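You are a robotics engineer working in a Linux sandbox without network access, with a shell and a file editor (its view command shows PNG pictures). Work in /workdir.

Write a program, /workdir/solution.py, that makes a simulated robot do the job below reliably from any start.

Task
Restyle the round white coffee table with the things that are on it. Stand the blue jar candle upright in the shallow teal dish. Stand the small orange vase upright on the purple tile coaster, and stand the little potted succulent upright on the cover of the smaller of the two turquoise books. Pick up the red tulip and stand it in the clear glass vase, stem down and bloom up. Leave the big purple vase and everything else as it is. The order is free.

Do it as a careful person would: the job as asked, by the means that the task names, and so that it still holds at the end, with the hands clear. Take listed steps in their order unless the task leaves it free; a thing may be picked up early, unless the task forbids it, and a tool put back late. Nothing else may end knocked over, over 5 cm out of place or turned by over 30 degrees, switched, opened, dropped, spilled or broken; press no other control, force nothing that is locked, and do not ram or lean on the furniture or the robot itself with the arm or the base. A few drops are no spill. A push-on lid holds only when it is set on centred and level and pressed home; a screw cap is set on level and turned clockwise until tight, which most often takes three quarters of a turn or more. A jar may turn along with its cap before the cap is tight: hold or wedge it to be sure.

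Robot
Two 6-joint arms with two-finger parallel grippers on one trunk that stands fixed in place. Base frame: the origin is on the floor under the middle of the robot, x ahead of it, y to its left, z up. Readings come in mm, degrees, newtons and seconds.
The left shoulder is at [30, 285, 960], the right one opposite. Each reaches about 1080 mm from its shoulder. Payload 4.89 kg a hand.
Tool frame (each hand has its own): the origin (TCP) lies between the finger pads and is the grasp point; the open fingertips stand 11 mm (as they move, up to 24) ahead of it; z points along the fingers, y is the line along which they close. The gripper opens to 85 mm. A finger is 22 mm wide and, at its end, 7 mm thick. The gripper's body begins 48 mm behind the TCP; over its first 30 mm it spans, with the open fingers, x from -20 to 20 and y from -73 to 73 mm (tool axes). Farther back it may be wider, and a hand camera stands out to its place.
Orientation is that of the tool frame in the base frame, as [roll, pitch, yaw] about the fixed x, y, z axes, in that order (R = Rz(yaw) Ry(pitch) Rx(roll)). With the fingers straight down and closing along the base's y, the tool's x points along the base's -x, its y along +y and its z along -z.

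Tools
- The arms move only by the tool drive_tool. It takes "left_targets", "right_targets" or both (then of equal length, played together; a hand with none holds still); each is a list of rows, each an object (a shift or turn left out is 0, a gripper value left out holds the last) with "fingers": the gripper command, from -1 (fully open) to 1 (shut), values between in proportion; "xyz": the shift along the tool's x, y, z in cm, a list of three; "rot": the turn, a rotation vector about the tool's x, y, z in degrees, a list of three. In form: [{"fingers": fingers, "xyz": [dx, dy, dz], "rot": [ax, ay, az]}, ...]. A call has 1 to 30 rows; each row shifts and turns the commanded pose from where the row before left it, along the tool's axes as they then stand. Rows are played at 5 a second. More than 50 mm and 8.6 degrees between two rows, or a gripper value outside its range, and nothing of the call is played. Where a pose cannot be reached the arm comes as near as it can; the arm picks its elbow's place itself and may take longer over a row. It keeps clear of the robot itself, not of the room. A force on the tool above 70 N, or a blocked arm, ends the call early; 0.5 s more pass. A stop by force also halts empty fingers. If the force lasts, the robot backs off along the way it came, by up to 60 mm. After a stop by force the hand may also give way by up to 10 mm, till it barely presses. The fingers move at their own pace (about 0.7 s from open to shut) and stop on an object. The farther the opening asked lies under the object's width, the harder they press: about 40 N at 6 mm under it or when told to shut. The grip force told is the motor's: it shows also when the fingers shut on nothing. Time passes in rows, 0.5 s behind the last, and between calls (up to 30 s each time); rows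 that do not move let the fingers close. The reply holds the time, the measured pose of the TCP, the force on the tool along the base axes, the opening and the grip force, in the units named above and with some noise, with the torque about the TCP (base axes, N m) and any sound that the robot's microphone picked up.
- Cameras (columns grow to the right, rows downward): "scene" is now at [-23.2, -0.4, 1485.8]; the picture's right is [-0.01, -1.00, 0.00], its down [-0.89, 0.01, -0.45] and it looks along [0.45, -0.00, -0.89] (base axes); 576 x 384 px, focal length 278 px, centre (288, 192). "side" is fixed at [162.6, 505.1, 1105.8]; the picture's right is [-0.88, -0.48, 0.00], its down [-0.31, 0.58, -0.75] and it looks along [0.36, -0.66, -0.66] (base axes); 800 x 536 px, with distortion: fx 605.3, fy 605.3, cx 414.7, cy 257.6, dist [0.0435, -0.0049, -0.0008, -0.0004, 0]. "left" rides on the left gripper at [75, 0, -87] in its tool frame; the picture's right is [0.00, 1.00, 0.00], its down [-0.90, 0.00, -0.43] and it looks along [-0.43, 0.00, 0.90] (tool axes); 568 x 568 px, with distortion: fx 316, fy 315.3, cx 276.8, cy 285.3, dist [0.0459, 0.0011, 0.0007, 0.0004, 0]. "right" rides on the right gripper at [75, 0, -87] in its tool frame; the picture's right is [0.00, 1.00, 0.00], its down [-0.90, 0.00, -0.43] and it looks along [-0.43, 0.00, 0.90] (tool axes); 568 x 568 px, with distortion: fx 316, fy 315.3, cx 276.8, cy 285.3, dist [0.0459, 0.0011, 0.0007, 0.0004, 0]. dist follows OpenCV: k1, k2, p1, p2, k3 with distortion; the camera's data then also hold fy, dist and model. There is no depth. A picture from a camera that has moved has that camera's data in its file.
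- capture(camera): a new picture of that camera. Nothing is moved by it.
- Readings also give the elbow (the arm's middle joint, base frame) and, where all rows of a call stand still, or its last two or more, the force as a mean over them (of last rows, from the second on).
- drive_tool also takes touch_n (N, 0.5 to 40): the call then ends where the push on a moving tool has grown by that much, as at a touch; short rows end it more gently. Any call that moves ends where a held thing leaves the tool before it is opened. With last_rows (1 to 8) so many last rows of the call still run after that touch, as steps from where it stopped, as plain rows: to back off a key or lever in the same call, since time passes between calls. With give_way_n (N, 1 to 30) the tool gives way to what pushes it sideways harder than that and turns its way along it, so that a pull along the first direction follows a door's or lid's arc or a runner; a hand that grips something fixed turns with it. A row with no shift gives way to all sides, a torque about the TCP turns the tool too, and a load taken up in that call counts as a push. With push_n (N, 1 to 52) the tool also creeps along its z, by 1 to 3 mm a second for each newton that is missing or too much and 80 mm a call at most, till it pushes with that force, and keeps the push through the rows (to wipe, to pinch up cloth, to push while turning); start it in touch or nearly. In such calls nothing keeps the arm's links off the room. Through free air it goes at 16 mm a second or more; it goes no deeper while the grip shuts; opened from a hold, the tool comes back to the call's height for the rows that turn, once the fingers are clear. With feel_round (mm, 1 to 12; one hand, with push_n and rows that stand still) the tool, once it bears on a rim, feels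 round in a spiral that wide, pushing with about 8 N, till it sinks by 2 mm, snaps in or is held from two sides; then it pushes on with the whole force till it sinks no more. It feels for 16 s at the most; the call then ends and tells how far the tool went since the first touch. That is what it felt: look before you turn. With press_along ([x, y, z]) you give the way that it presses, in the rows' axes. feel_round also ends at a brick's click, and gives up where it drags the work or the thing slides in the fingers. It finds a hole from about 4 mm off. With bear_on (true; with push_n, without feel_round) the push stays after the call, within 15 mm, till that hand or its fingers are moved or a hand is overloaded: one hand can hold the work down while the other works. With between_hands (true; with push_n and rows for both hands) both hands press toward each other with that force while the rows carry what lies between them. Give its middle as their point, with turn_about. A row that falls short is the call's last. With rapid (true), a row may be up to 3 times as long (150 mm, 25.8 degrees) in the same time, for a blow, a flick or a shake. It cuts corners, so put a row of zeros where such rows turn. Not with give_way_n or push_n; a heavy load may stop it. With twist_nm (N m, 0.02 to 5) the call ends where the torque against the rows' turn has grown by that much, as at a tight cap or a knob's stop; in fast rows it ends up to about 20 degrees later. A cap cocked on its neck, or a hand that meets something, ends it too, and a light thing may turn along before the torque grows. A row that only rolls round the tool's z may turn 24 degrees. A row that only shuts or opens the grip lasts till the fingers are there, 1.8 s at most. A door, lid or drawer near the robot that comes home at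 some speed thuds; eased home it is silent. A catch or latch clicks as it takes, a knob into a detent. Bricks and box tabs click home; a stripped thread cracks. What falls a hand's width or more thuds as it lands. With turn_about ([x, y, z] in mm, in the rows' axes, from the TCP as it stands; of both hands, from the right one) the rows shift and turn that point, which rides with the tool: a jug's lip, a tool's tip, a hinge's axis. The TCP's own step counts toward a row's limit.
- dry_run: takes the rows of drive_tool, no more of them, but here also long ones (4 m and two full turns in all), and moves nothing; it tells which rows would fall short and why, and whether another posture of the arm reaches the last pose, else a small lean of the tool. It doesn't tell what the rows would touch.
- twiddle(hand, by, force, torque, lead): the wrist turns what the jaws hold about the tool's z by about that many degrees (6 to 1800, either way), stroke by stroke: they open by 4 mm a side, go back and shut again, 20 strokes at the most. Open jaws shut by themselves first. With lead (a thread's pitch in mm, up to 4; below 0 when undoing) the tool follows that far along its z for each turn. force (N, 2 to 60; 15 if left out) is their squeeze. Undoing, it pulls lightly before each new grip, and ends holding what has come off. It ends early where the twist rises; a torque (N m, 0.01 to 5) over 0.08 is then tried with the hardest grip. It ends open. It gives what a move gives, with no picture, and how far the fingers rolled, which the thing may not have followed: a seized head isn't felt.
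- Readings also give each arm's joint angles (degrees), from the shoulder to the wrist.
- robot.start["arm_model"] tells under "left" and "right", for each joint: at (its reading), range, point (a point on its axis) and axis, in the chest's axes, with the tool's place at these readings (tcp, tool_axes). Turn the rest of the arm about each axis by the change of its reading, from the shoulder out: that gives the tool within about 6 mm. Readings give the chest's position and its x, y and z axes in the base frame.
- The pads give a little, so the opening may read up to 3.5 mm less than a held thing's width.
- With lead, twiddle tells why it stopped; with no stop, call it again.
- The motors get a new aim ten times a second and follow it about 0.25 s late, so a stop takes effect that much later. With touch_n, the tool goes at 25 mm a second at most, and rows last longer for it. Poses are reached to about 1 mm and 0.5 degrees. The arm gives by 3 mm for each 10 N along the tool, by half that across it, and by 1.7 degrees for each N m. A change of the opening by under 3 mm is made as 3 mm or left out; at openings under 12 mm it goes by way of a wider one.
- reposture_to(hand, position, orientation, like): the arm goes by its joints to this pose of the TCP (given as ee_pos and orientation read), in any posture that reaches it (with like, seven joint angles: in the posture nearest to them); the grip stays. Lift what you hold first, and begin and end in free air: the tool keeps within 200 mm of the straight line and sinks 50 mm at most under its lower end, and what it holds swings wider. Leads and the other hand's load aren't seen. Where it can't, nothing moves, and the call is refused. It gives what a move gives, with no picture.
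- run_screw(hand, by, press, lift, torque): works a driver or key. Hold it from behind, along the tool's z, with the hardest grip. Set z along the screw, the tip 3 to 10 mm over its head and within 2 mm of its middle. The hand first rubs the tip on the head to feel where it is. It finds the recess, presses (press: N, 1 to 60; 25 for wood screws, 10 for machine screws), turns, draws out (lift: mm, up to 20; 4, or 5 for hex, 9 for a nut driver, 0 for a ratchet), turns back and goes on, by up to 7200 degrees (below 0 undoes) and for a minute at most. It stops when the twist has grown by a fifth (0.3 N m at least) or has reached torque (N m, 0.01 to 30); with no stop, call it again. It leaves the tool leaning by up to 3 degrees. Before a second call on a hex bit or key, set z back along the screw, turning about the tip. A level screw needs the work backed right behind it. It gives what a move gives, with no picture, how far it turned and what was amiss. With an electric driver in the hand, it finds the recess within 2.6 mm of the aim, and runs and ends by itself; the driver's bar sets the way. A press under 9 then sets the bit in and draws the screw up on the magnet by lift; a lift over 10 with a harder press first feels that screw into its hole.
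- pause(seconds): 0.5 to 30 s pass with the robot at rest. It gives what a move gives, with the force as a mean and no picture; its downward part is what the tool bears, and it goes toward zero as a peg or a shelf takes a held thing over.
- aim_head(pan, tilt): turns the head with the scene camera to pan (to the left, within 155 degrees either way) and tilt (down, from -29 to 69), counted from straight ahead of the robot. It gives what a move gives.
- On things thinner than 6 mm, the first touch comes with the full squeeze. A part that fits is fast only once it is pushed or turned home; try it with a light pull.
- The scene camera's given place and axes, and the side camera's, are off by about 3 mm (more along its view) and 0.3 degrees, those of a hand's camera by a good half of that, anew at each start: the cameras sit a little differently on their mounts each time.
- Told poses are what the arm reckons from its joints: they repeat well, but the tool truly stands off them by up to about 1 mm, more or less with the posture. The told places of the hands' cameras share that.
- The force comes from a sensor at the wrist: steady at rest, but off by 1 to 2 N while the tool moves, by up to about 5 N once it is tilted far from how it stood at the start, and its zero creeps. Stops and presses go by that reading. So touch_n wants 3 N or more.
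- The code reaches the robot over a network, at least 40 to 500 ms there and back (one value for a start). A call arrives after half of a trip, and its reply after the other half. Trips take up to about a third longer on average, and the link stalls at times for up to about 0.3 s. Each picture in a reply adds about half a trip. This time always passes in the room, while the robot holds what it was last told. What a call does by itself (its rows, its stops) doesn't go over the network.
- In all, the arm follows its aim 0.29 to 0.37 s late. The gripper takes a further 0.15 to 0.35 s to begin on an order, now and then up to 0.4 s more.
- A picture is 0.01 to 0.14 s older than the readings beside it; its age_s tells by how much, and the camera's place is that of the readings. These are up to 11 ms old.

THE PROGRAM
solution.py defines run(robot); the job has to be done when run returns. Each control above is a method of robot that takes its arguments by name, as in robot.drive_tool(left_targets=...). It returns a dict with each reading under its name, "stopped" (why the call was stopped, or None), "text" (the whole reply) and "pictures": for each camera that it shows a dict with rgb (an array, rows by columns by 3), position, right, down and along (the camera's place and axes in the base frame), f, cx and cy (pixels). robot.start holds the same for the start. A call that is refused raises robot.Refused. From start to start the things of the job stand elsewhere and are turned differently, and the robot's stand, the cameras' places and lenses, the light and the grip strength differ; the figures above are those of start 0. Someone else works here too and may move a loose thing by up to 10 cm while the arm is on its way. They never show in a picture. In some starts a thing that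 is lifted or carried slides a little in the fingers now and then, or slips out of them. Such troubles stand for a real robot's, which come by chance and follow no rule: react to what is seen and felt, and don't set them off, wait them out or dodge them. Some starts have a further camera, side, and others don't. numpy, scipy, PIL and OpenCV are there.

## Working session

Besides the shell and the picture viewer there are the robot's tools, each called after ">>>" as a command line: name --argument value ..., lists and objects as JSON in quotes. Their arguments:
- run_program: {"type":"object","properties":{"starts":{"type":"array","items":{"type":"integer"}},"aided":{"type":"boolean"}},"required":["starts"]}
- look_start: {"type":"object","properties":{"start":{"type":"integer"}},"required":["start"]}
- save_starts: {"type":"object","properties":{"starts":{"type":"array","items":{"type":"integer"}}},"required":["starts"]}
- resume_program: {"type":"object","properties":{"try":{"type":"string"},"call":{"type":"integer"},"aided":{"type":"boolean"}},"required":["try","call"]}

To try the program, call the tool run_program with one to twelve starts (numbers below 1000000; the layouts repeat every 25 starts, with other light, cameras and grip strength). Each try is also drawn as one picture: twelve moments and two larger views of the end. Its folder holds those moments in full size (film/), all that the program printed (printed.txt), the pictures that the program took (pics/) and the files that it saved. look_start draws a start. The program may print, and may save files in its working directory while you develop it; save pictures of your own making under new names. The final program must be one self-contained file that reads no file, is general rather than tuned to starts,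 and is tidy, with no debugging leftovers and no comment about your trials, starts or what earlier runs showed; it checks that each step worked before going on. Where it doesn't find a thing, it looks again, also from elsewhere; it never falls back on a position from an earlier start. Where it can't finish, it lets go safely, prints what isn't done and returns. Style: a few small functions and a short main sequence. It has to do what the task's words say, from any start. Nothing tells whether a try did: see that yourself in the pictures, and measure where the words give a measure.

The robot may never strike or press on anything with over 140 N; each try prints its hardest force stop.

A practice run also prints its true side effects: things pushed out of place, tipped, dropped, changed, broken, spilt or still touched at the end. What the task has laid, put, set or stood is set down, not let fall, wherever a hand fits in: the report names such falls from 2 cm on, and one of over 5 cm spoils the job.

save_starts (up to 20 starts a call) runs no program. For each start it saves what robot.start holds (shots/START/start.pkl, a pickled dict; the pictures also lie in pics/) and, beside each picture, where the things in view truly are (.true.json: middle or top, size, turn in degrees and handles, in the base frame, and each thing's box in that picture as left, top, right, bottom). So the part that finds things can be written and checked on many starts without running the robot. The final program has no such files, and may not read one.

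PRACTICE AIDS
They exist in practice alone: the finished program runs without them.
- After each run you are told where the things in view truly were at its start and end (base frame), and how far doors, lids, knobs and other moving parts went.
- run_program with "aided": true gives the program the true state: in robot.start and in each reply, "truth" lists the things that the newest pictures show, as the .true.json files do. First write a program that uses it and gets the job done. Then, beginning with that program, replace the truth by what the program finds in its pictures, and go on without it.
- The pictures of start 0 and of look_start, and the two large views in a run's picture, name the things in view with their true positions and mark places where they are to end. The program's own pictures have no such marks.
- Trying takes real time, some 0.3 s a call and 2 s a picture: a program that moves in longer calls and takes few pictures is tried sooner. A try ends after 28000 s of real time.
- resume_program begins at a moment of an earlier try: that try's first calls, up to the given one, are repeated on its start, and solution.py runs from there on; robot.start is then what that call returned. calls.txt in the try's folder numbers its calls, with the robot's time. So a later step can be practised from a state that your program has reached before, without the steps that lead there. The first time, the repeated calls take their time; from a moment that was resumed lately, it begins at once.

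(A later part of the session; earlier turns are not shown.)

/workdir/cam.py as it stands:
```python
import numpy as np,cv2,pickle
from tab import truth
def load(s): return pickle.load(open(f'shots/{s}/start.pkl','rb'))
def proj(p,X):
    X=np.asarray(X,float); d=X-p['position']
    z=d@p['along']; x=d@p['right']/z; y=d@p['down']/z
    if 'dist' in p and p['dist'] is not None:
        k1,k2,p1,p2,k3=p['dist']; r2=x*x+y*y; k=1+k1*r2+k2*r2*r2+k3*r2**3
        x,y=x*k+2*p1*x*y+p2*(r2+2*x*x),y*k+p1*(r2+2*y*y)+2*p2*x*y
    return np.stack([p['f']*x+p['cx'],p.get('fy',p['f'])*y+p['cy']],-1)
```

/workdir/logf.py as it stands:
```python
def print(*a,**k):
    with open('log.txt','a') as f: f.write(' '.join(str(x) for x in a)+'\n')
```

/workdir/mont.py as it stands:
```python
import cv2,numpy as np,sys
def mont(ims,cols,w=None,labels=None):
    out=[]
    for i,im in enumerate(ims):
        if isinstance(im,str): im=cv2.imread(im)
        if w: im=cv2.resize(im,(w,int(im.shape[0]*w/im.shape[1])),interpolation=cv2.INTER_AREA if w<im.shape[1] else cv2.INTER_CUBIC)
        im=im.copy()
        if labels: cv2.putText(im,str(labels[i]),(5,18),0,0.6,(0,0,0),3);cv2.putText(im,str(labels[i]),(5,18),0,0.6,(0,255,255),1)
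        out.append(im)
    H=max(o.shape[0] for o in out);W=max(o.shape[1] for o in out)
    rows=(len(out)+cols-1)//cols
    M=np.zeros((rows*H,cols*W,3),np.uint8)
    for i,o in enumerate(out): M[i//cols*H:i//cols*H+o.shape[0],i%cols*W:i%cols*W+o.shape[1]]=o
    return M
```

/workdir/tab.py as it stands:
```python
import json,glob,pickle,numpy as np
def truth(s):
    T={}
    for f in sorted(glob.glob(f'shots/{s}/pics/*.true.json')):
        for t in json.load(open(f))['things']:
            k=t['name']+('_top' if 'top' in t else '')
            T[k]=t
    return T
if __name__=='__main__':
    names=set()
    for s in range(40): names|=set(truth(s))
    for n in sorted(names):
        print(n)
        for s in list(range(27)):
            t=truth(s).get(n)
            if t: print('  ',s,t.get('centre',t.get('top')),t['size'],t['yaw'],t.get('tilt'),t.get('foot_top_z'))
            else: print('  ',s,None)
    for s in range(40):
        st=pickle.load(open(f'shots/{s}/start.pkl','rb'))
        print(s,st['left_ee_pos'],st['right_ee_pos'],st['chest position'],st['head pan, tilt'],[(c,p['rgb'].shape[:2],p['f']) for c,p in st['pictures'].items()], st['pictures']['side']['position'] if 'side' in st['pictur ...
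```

```bash
cd /workdir; for s in 2 3 4 5 7 8 9 10; do echo "== $s"; grep -E "choice|rel|stopped|MOVED|TIPP|TROU|ound" runs/006_start$s/log.txt | grep -v "MOVED.*\(lift\|carry\|down\|placed\|shut\)" | grep -v "down.*as much" | sed 's/the commanded pose.*//; s/  */ /g' | awk '/^ rel/{sub(/^ rel [a-z ]*/,""); gsub(/\] \[ ?-?[0-9]*\. /,"|t"); printf " %s",$0; next}{printf "\n%s",substr($0,1,190)}'; echo; done | sed 's/\. / /g; s/\.\]/]/g' | grep -v choice.*XX | cut -c1-290
```

```text
== 2

orange vase choice 99.7 left [ 850.5 134 501 -100 35 ] [ 616.5 318 461 -100 35 ] 33.4 33.4 [ -0.5 -2.4 -47.5|t0] [ -0.8 -2.6 -47.4|t0] [ -0.1 -2.2 -47.4|t0] [ 0 -2.8 -48.1|t0] [ -0.6 -2.8 -47.2|t0]
candle choice 76.8 left [ 571 4 457 -130 15] [ 565 141 463 -130 15] 33.5 16.1 [ -0.3 -0.3 -54.3|t0] [ 0.4 -0.2 -54.8|t0] [ -0.5 0.1 -54.3|t0] [ 0.1 -0.2 -54.8|t0] [ 0.2 -0.2 -54.7|t0]
succulent choice 23.5 right [ 730 -234 454 120 45] [855 151 506 20 45] 34.2 -3.7
85.0 right in [ 729.9 -233.4 455.6 120.1 45.1] F [3.3, -0.9, 0.3] w 85.3 0.1 stopped in row 12 (right hand): the force on the tool changed by as much as was asked;  [ 0.2 -0.6 -53.7|t0] [ -0.6 -0.3 -53.4|t0] [ -0.5 -0.1 -53.6|t0] [ 0.1 -0.2 -53.7|t0] [ -0.3 0 -53.8|t0]
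== 3

orange vase choice 99.7 left [ 801.5 138.6 501 -120 35 ] [ 557.5 311.6 461 -120 35 ] 33.4 33.4 [ -1.7 -4.4 -47.6|t0] [ -2.2 -4.2 -47.2|t0] [ -2.2 -3.8 -48.2|t0] [ -1.7 -3.3 -48 |t0] [ -2.2 -4.2 -47.7|t0]
candle choice 76.8 left [ 522 1 457 -140 15] [ 515 146 463 -140 15] 34.1 16.1 [ -0.2 -0.3 -55.8|t0] [ 0 0.5 -56.1|t0] [ -0.5 0 -56 |t0] [ -0.6 0.2 -55.5|t0] [ 0.5 -0.2 -55.5|t0]
succulent choice 84.5 right [ 680 -229 454 80 45] [805 156 506 10 45] 38.0 19.1
82.6 right in [ 678.9 -229.2 454.8 79.8 45 ] F [-1.2, 1.2, 3.7] w 85.2 0.0 stopped in row 12 (right hand): the force on the tool changed by as much as was asked;  [ 0.4 1.2 -53 |t0] [ 1.3 0.6 -52.7|t0] [ 1.7 0.3 -53.1|t0] [ 1.1 0.6 -52.9|t0] [ 1.1 0.4 -53.2|t0]
== 4

orange vase choice 99.0 left [883 98 501 -90 35] [638 278 461 -90 35] 31.1 33.4 [ 0.7 -3.8 -47.1|t0] [ 0.2 -3.3 -47.9|t0] [ 0 -3.5 -48 |t0] [ 0.5 -3.9 -47.6|t0] [ 0 -3.9 -47.7|t0]
candle choice 75.6 left [ 642 -93 457 -140 15] [ 633 122 463 -140 15] 38.6 16.1 [ -0.2 0.4 -56.4|t0] [ 0.2 0.2 -56.6|t0] [ 0.6 0.5 -57.4|t0] [ -0.1 -0.2 -57.4|t0] [ 0.7 0.1 -56.6|t0]
succulent choice 11.7 right [ 763 -270 454 90 45] [888 115 506 20 45] 32.1 -8.2
87.7 right in [ 763.3 -271.3 455.4 89.8 44.9] F [-1.4, -2.1, -0.1] w 85.2 0.0 stopped in row 12 (right hand): the force on the tool changed by as much as was asked;  [ 0.1 1.8 -53.6|t0] [ 1.1 2.2 -53.7|t0] [ 1.3 0.4 -54.8|t0] [ 1.4 1.4 -53.8|t0] [ 1.7 1 -53.8|t0]
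== 5

orange vase choice 99.3 left [ 850.5 113 501 -100 35 ] [ 573.5 294 461 -100 35 ] 33.4 33.4 [ -0.6 -2.1 -47.9|t0] [ -0.6 -2.4 -48.4|t0] [ -0.2 -2.4 -48.1|t0] [ -0.3 -2.6 -48.5|t0] [ -0.1 -1.9 -48.3|t0]
candle choice 75.8 left [ 615 -70 457 -140 15] [ 565 120 463 -140 15] 36.2 16.1
 MOVED candle 90 candle [615 -70 402 142 0] -> [623 -18 402 146 0]
candle choice 76.3 left [ 623 -18 457 -130 15] [ 565 120 463 -130 15] 32.9 16.1 [ 0.3 0.2 -53.7|t0] [ 0.2 0.6 -54.9|t0] [ 0.5 0.3 -54.6|t0] [ 0 0.9 -54.1|t0] [ 0.5 1.3 -53.8|t0]
succulent choice 59.9 right [ 730 -255 454 90 45] [855 130 506 20 45] 32.1 8.0
91.8 right in [ 730.8 -255.9 455.7 90.1 45 ] F [0.1, 0.8, 0.2] w 85.3 0.2 stopped in row 12 (right hand): the force on the tool changed by as much as was asked;  [ -0.4 2.2 -61.5|t1] [ 1.3 1 -61.3|t1] [ 1.5 0.1 -61.9|t1] [ 2.5 0 -61.2|t1] [ 1.6 -0.4 -61.3|t1]
== 7

orange vase choice 99.0 left [ 859.5 98 501 -100 35 ] [ 628.5 280 461 -100 35 ] 33.4 32.2 [ -0.3 -3.1 -48.3|t0] [ -0.5 -3.3 -48.1|t0] [ -0.7 -3.1 -48.6|t0] [ -0.2 -3.4 -47.7|t0] [ -0.2 -3.1 -48.4|t0]
candle choice 75.8 left [ 582 -50 457 -130 15] [ 613 99 463 -130 15] 33.0 16.1 [ 0.2 -0.6 -53.9|t0] [ 0.1 -0.6 -55 |t0] [ -0.2 -0.2 -54.3|t0] [ -0.9 0.1 -55 |t0] [ -0.3 0.1 -54.6|t0]
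succulent choice 27.1 right [ 739 -270 459 70 35] [864 115 511 10 35] 35.0 -2.6
 MOVED succulent 90 succulent [ 739 -270 402 -90 0] -> [ 727 -220 402 -92 0]
succulent choice 14.4 right [ 727 -220 459 100 35] [864 115 511 10 35] 18.7 -2.6 [ -0.3 0.8 -57.2|t0] [ -0.1 0.4 -58.1|t0] [ 0.3 0.4 -58 |t0] [ 0.7 -0.2 -58.4|t0] [ 0.6 0.2 -57.7|t0]
== 8

orange vase choice 97.8 left [850 47 501 -90 35] [604 215 461 -90 35] 33.4 33.4 [ 0 -5.7 -47.5|t0] [ -0.3 -5.4 -47.4|t0] [ -0.2 -5.6 -48 |t0] [ 0.6 -5.3 -47.7|t0] [ -0.4 -5.4 -47.6|t0]
candle choice 75.6 right [ 663 -143 457 80 -30] [606 30 463 80 -30] 29.7 16.3 [ -0.4 0.5 -54.3|t0] [ -0.3 0.4 -55 |t0] [ -0.1 0.2 -54.2|t0] [ -0.3 0.5 -54.8|t0] [ 0.1 -0.1 -54.8|t0]
succulent choice 91.6 right [ 730 -321 454 90 45] [855 64 506 -0 45] 32.1 24.9
103.2 right in [ 730.8 -322 456 90 45.2] F [0.4, -0.9, 0.1] w 85.3 0.1 stopped in row 12 (right hand): the force on the tool changed by as much as was asked;  [ -0.7 1.4 -54.2|t0] [ 1 0.8 -53.9|t0] [ 0.8 0.2 -54 |t0] [ 1.1 0.6 -54.4|t0] [ 0.3 0.5 -54.5|t0]
== 9

orange vase choice 99.1 left [905 97.8 501 -70 35 ] [686 295.8 461 -70 35 ] 33.4 33.4 [ 1.6 -3.4 -46.9|t0] [ 1.6 -4.1 -47.8|t0] [ 1.9 -3.9 -48.6|t0] [ 1.8 -4.2 -48.6|t0] [ 1.1 -4.5 -47.9|t0]
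candle choice 75.7 left [ 749 -101 457 -50 15] [654 137 463 -50 15] 33.7 16.1 [ 0.5 -0.5 -55.2|t0] [ -0.1 -0.1 -55.4|t0] [ 0.8 -0.1 -55 |t0] [ 0.2 -0.9 -54.9|t0] [ 0.1 -0.6 -54.8|t0]
succulent choice -37.7 right [ 786 -270 454 120 45] [911 115 506 30 45] 20.5 -21.3 [ -0.7 -0.2 -53.2|t0]
101.5 right carry [ 789.5 -328.4 641.7 87.8 44.9] F [0.6, 0.7, 2.3] w 30.7 1.0 stopped in row 8 (right hand): the held thing left the tool;  [ 17.5 16.4 -239.7|t0]
succulent choice -26.6 right [ 807 -312 454 80 45] [911 115 506 30 45] 36.5 -21.3
118.2 right in [ 807.3 -312.7 455.1 79.9 45.1] F [0.4, -0.3, 2.6] w 84.8 0.0 stopped in row 12 (right hand): the force on the tool changed by as much as was asked;  [ 0.2 0.9 -53.1|t1] [ 1.5 1.6 -56.6|t1] [ 1.4 0.9 -57.1|t1] [ 2.2 1.4 -63.7|t2] [ 2 1.4 -63.8|t2]
== 10

orange vase choice 99.1 left [ 801.5 93.6 501 -120 35 ] [ 569.5 293.6 461 -120 35 ] 33.4 33.4
 MOVED orange vase 90 orange vase [800 91 454 -90 0] -> [767 164 454 -90 0]
orange vase choice 99.8 left [ 769.3 165.9 501 -140 35 ] [ 570.3 292.9 461 -140 35 ] 30.6 33.4 [ -1.8 -1.5 -47 |t0] [ -2.4 -2.7 -47.9|t0] [ -1.2 -1.9 -47.8|t0] [ -1.1 -1.5 -47.6|t0] [ -1.9 -1.5 -47.4|t0]
candle choice 75.2 left [ 653 -113 457 -40 15] [515 101 463 -40 15] 30.7 16.1 [ -0.9 -0.2 -54.5|t0]
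58.4 left carry [617.3 -64.4 513.2 -40.5 15 ] F [1.1, 2.2, 0.6] w 64.5 0.0 stopped in row 3 (left hand): the held thing left the tool;  [ -10.3 9.4 -111.2|t0]
candle choice 75.8 left [ 607 -55 457 -110 15] [ 515 101 463 -110 15] 30.6 16.1 [ -0.8 -0.5 -55.4|t0] [ -0.9 -0.5 -55.4|t0] [ -0.7 -0.2 -55.1|t0] [ 0.2 -0.1 -54.5|t0] [ 0 -1.1 -61 |t0]
succulent choice 94.8 right [ 680 -274 454 120 45] [805 111 506 -0 45] 32.6 31.9 [ -0.5 -0.2 -53.9|t0]
116.0 right carry [ 681.1 -320.5 588.9 95.7 45 ] F [-1.8, -0.2, 0.9] w 31.5 0.1 stopped in row 5 (right hand): the held thing left the tool;  [ -4.1 21.5 -186.9|t0]
succulent choice 95.6 right [ 677 -299 454 100 45] [805 111 506 -0 45] 30.2 31.9
130.5 right in [ 676.6 -300.4 454.5 100.1 44.7] F [-2.3, -0.7, 1.4] w 84.9 0.1 stopped in row 12 (right hand): the force on the tool changed by as much as was asked;  [ -0.7 1.8 -79.9|t0]
137.7 right carry [ 680.7 -322.8 587.3 96.7 45.2] F [-2.0, 0.3, 0.7] w 42.9 2.4 stopped in row 5 (right hand): the held thing left the tool;  [ -3.7 12.8 -185.3|t0]
succulent choice 96.0 right [ 677 -310 454 90 45] [805 111 506 -0 45] 31.5 31.9
152.4 right in [ 677 -311 455.1 89.9 44.9] F [-2.6, -0.1, 1.0] w 84.9 0.1 stopped in row 12 (right hand): the force on the tool changed by as much as was asked;  [ 0.2 1.4 -53.4|t0] [ 1.3 1.3 -54.2|t0] [ 1.4 -0.4 -54.2|t0] [ 1.9 0.2 -54.9|t0] [ 1.3 -0.5 -54 |t0]
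```

```bash
cd /workdir
tail -3 runs/006_start9/log.txt | cut -c1-200; python3 -c "
from mont import *
import pickle,glob
O=[];L=[]
for s in (4,7,8):
    for pat in ['*left_start','*orange_vase_45','*candle_90','*succulent_90','*succulent_lift']:
        f=sorted(glob.glob(f'runs/006_start{s}/{pat}.pkl'))[-1]
        O.append(pickle.load(open(f,'rb'))[0]['rgb'][...,::-1]);L.append(str(s)+' '+f.split('/')[-1][3:-4])
cv2.imwrite('v/a.png',mont(O,5,400,L))
"
```

```text
   rel succulent [  2.    1.4 -63.8] [-150.    2.]
147.2 right out [869.7  94.1 574.6  29.8  45.3] F [0.0, -0.1, 1.5] w 85.1 0.1  
   MOVED succulent placed succulent [ 905.  113.  460. -150.    2.] -> [ 904.  113.  454. -151.    0.]
```

View /workdir/v/a.png

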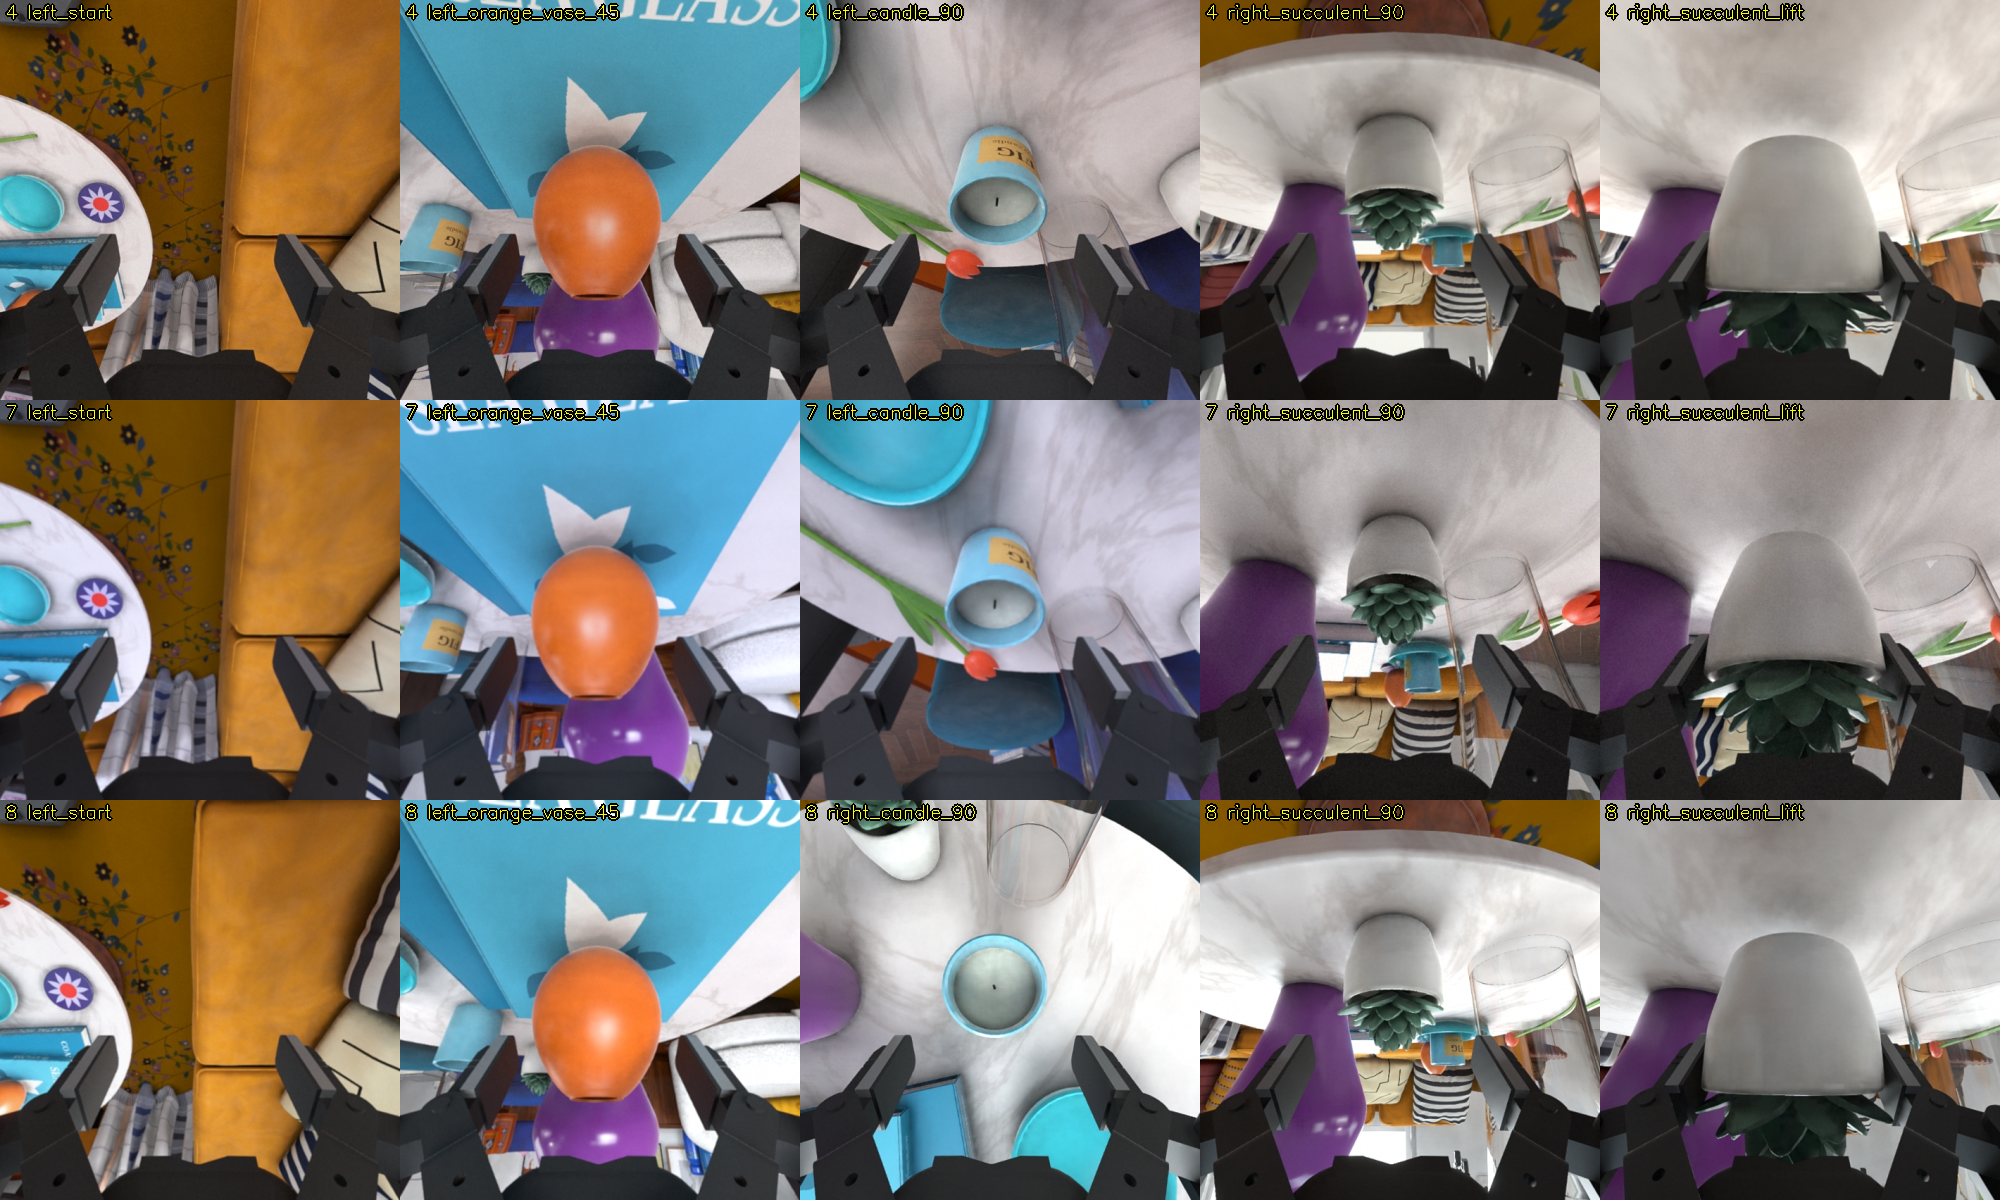

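```bash
cd /workdir
cat > cstat.py <<'E'
from cam import *
import matplotlib
E
cat > cstat.py <<'E'
from cam import *
from mont import *
def ring(c,z,r,n=24): a=np.arange(n)*2*np.pi/n; return np.stack([c[0]+r*np.cos(a),c[1]+r*np.sin(a),z+0*a],-1)
def pts(T):
    g=lambda n:np.array(T[n]['centre'],float)
    o={}
    o['vase']=ring(g('small orange vase'),505,25)
    o['candle rim']=ring(g('jar candle'),486,36); o['wax']=ring(g('jar candle'),470,10); o['candle body']=ring(g('jar candle'),420,25)
    o['dish']=np.vstack([ring(g('teal dish'),420,30),ring(g('teal dish'),430,60)])
    o['coaster']=ring(g('tile coaster'),414,48);o['coaster c']=ring(g('tile coaster'),414,7)
    o['succ']=ring(g('succulent'),485,18); o['purple']=ring(g('purple vase'),570,55)
    o['book']=np.vstack([ring(g('Sea Glass book')+[-65,y,0],454,8,6) for y in (-80,-30,30)])
    o['big']=np.vstack([ring(g('Coastal Houses book')+[-90,y,0],436,8,6) for y in (-80,-30,30)])
    d=np.sign(T['red tulip']['yaw']); o['bloom']=ring(g('red tulip')+[0,d*150,0],425,7)
    o['table']=np.vstack([ring(g('purple vase')+[-120,140,0],402,340)])
    return o
S={}
for s in range(40):
    st=load(s);T=truth(s)
    if len(T)<11: continue
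    for c,p in st['pictures'].items():
        if c=='side':continue
        H,W=p['rgb'].shape[:2]
        for n,X in pts(T).items():
            uv=np.round(proj(p,X)-.5).astype(int); ok=(uv[:,0]>=0)&(uv[:,0]<W)&(uv[:,1]>=0)&(uv[:,1]<(H if c=='scene' else 325))
            if ok.mean()>(.9 if n!='table' else .25): S.setdefault((n,c=='scene'),[]).append(np.median(p['rgb'][uv[ok,1],uv[ok,0]],0))
for k in sorted(S):
    h=cv2.cvtColor(np.array(S[k],np.float32)[None]/255,cv2.COLOR_RGB2HSV)[0]
    if k[0] in('bloom','coaster c'): h[:,0]=(h[:,0]+180)%360-180
    q=np.percentile(h,[2,10,50,90,98],axis=0)
    print(f'{k[0]:12}',int(k[1]),len(h),'H',q[:,0].round().astype(int),'S',(q[:,1]*100).round().astype(int),'V',(q[:,2]*100).round().astype(int))
# tulip seen flat
ims=[]
for s in (2,9):
    st=load(s);T=truth(s);c=np.array(T['red tulip']['centre'])
    for cam in (['right'] if s==2 else ['side']):
        p=st['pictures'][cam]
        u,v=np.meshgrid(np.arange(-200,200,.25),np.arange(-55,55,.25))
        X=np.stack([c[0]+v,c[1]-u,412+0*u],-1);uv=(proj(p,X)-.5).astype(np.float32)
        im=cv2.remap(p['rgb'][...,::-1].copy(),uv[...,0],uv[...,1],cv2.INTER_CUBIC)
        for a in range(-200,200,10):
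            for b in range(-50,55,10): cv2.circle(im,((a+200)*4,(b+55)*4),2 if a%50==0 else 1,(255,0,0) if b else (0,0,0),-1)
        ims.append(im)
cv2.imwrite('v/a.png',np.vstack(ims))
E
python3 cstat.py
```

```text
big          0 38 H [196 196 198 199 200] S [54 66 74 76 77] V [62 67 75 84 91]
big          1 39 H [195 197 198 199 200] S [69 70 72 75 76] V [60 62 67 74 79]
bloom        0 20 H [6 7 8 8 9] S [63 65 69 71 72] V [ 79  81  91  97 100]
bloom        1 39 H [7 7 8 9 9] S [61 65 70 72 73] V [69 72 82 92 95]
book         0 26 H [194 194 197 198 200] S [57 59 61 63 65] V [75 78 87 97 99]
book         1 39 H [193 195 197 198 199] S [52 54 57 59 61] V [70 73 77 86 93]
candle body  0 39 H [ 25 166 196 203 240] S [ 6 12 24 33 38] V [54 55 66 82 90]
candle body  1 39 H [175 181 189 198 288] S [ 2  8 22 28 34] V [53 56 62 69 71]
candle rim   0 21 H [193 194 196 200 201] S [21 29 36 42 43] V [56 58 68 86 89]
candle rim   1 39 H [134 187 195 202 204] S [ 6  9 19 27 31] V [55 56 69 82 86]
coaster      0 35 H [234 235 237 242 244] S [27 29 33 38 39] V [50 53 61 67 72]
coaster      1 39 H [231 236 242 249 265] S [17 22 30 37 45] V [39 41 50 61 68]
coaster c    0 38 H [-5 -3 -2  0  1] S [48 49 57 66 69] V [ 81  85  95 100 100]
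coaster c    1 39 H [-9 -5 -2  0  0] S [57 60 65 70 72] V [75 76 82 91 95]
dish         0 29 H [185 185 188 189 190] S [62 66 69 71 71] V [67 69 76 84 91]
dish         1 39 H [184 186 188 189 190] S [59 61 65 66 67] V [64 66 73 79 87]
purple       1 39 H [275 279 283 289 295] S [50 52 56 59 60] V [44 46 52 60 62]
succ         0 26 H [134 140 153 157 161] S [23 24 29 33 35] V [26 26 32 38 40]
succ         1 39 H [107 135 152 165 175] S [11 14 23 27 28] V [21 27 32 40 47]
table        0 6 H [  1   3 186 351 353] S [ 7  8 10 15 18] V [78 81 89 97 97]
table        1 39 H [  5  16 253 345 355] S [ 1  1  3  9 15] V [73 78 84 93 96]
vase         0 3 H [22 22 23 28 29] S [67 68 75 75 75] V [ 95  95  96  99 100]
vase         1 39 H [16 18 19 21 23] S [64 68 72 74 76] V [66 67 72 86 89]
wax          0 33 H [ 46  81 143 178 190] S [3 4 6 8 9] V [62 65 74 81 87]
wax          1 39 H [ 49  87 158 182 188] S [ 4  5  6 10 16] V [57 58 65 72 76]
```

View /workdir/v/a.png

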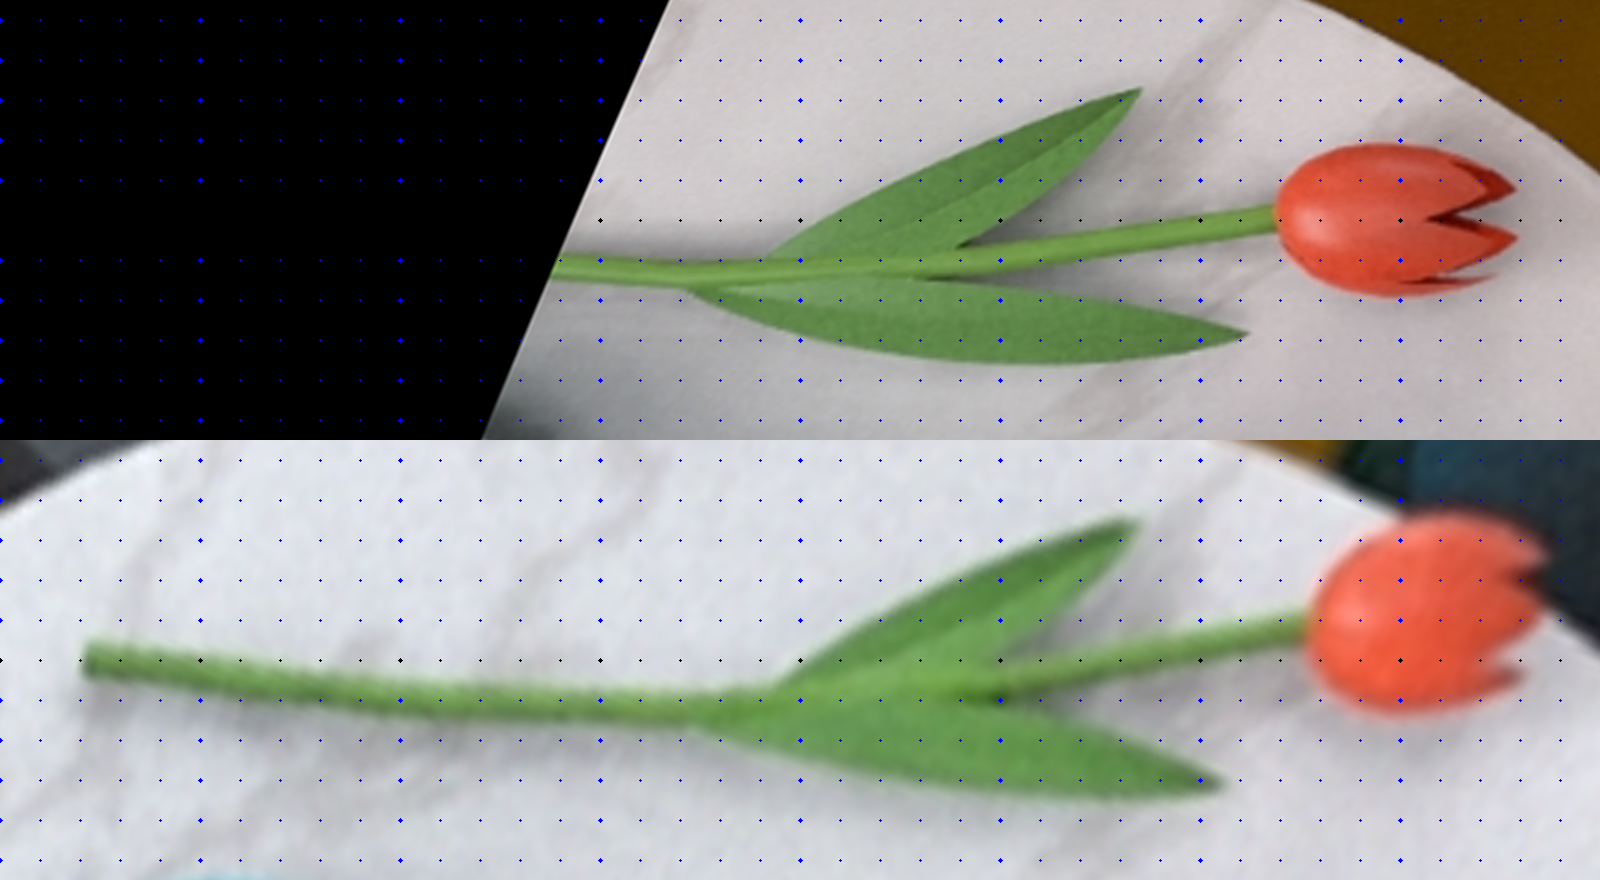

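```bash
cd /workdir
cat > fing.py <<'E'
from cam import *
from mont import *
from scipy.spatial.transform import Rotation as Rot
import glob
O=[]
for s in (2,4,7,8):
  for pat in ['*candle_90']:
    f=sorted(glob.glob(f'runs/006_start{s}/{pat}.pkl'))[-1]; p,T,r=pickle.load(open(f,'rb')); h=f.split('/')[-1].split('_')[1]
    R=Rot.from_euler('xyz',r[h+'_orientation'],degrees=True);t=np.array(r[h+'_ee_pos'])
    print(h,R.inv().apply(p['position']-t).round(2),R.inv().apply(p['along']).round(4),r[h+'_gripper_width'])
    for sg in (-1,1):
        k=4;x0=60 if sg<0 else 375;y0=315
        im=cv2.resize((255*(p['rgb'][y0:y0+150,x0:x0+120,::-1]/255)**.6).astype(np.uint8),None,fx=k,fy=k,interpolation=cv2.INTER_CUBIC)
        for x in (-11,11):
            for y in (42.5,49.5):
                for z in (11,-26.5):
                    u=(proj(p,R.apply([x,sg*y,z])+t)-[x0,y0])*k; cv2.circle(im,tuple(u.round().astype(int)),3,(0,0,255) if y<45 else (0,255,0),-1)
        O.append(im)
cv2.imwrite('v/a.png',mont(O,4))
E
python3 fing.py
```

```text
Traceback (most recent call last):
  File "/workdir/fing.py", line 9, in <module>
    R=Rot.from_euler('xyz',r[h+'_orientation'],degrees=True);t=np.array(r[h+'_ee_pos'])
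                           ~^^^^^^^^^^^^^^^^^^
KeyError: 'left_orientation'
```

View /workdir/v/a.png

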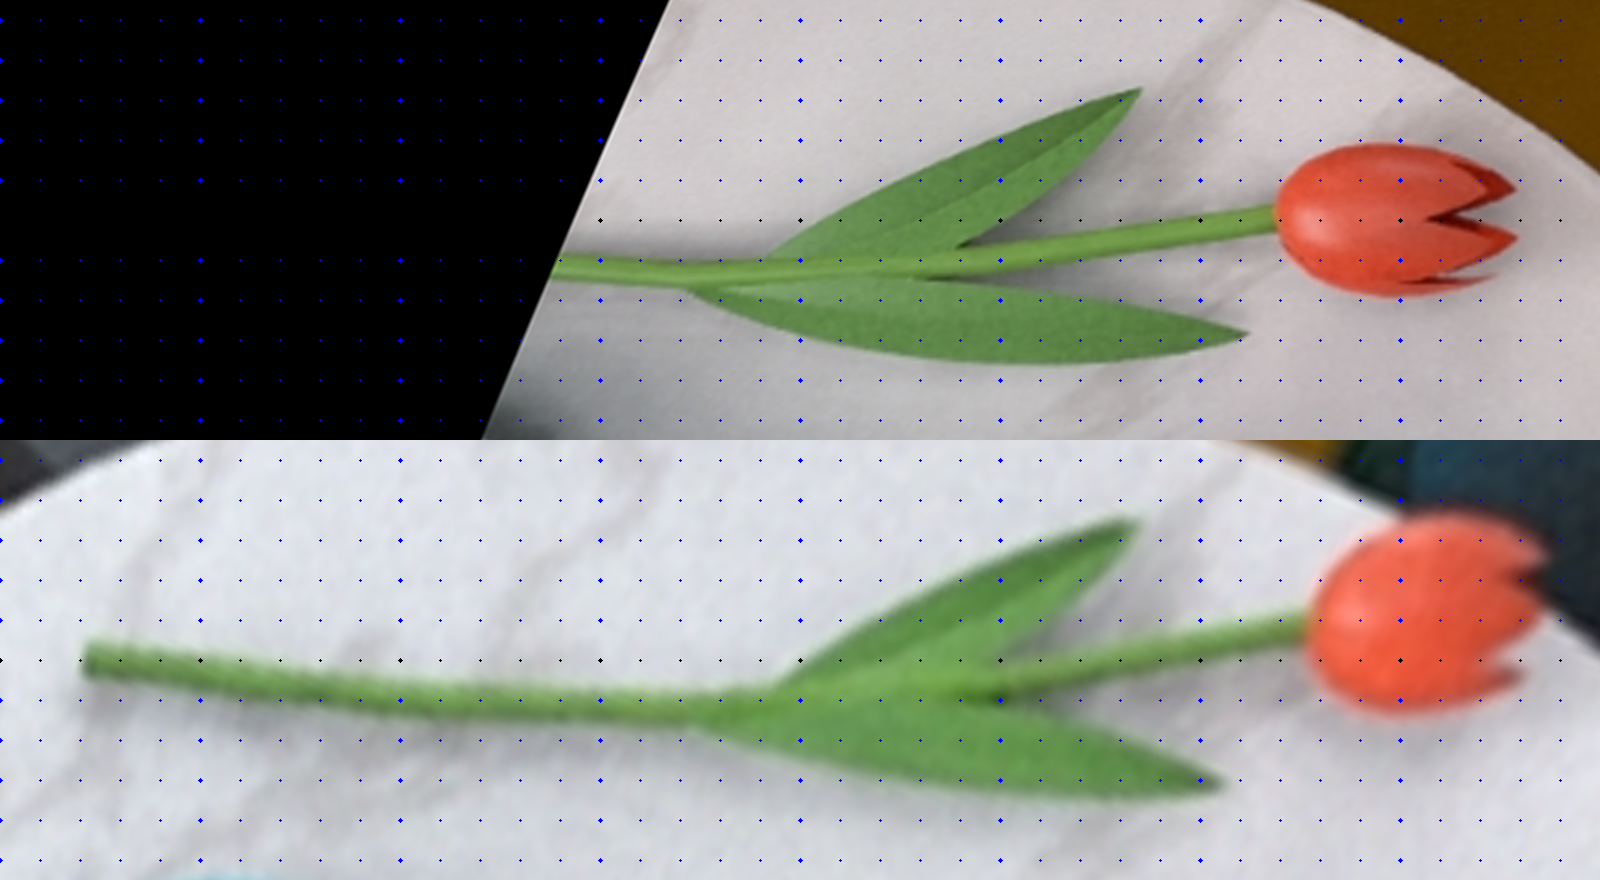

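```bash
cd /workdir; cat > fing.py <<'E'
from cam import *
from mont import *
from scipy.spatial.transform import Rotation as Rot
O=[]
for s in range(8):
  r=load(s)
  for h in ('left','right'):
    p=r['pictures'][h]
    R=Rot.from_euler('xyz',r[h+'_orientation'],degrees=True);t=np.array(r[h+'_ee_pos'])
    print(s,h,R.inv().apply(p['position']-t).round(1),R.inv().apply(p['along']).round(3),r[h+'_gripper_width'],p['cx'],p['cy'])
    sg=-1 if h=='left' else 1
    if s>3: continue
    k=3;x0=50 if sg<0 else 375;y0=315
    im=cv2.resize((255*(p['rgb'][y0:y0+150,x0:x0+130,::-1]/255)**.6).astype(np.uint8),None,fx=k,fy=k,interpolation=cv2.INTER_CUBIC)
    for x in (-11,11):
        for y in (42.5,49.5):
            for z in (11,-26.5):
                u=(proj(p,R.apply([x,sg*y,z])+t)-[x0,y0])*k; cv2.circle(im,tuple(u.round().astype(int)),3,(0,0,255) if y<45 else (0,255,0),-1)
    O.append(im)
cv2.imwrite('v/a.png',mont(O,4))
E
python3 fing.py
```

```text
0 left [ 75.9   0.2 -87.1] [-0.43   0.     0.903] 85.0 276.8 285.3
0 right [ 75.9  -0.7 -87.6] [-0.43  -0.     0.903] 85.0 276.8 285.3
1 left [ 76.    0.7 -87. ] [-0.43  -0.     0.903] 85.2 276.8 285.3
1 right [ 75.9   1.  -87.8] [-0.429 -0.     0.903] 85.2 276.8 285.3
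2 left [ 74.6  -0.8 -87.6] [-0.429 -0.001  0.903] 85.3 276.8 285.3
2 right [ 74.3  -1.1 -87.8] [-0.43  -0.     0.903] 85.3 276.8 285.3
3 left [ 74.2   0.4 -86.9] [-0.429  0.001  0.903] 85.2 276.8 285.3
3 right [ 74.1   1.  -87.6] [-0.429  0.001  0.904] 85.2 276.8 285.3
4 left [ 74.3  -0.6 -87.1] [-0.429  0.001  0.903] 85.2 276.8 285.3
4 right [ 74.2  -0.3 -87.6] [-0.43   0.     0.903] 85.2 276.8 285.3
5 left [ 74.7  -0.8 -87.2] [-0.432 -0.     0.902] 85.3 276.8 285.3
5 right [ 74.6  -1.3 -87.8] [-0.431 -0.     0.902] 85.3 276.8 285.3
6 left [ 74.3  -0.2 -87.2] [-0.429  0.     0.903] 85.2 276.8 285.3
6 right [ 74.   -0.3 -87.6] [-0.429  0.001  0.903] 85.2 276.8 285.3
7 left [ 75.8   0.5 -87.1] [-0.428  0.001  0.904] 85.3 276.8 285.3
7 right [ 75.8   0.7 -87.8] [-0.429  0.001  0.904] 85.3 276.8 285.3
```

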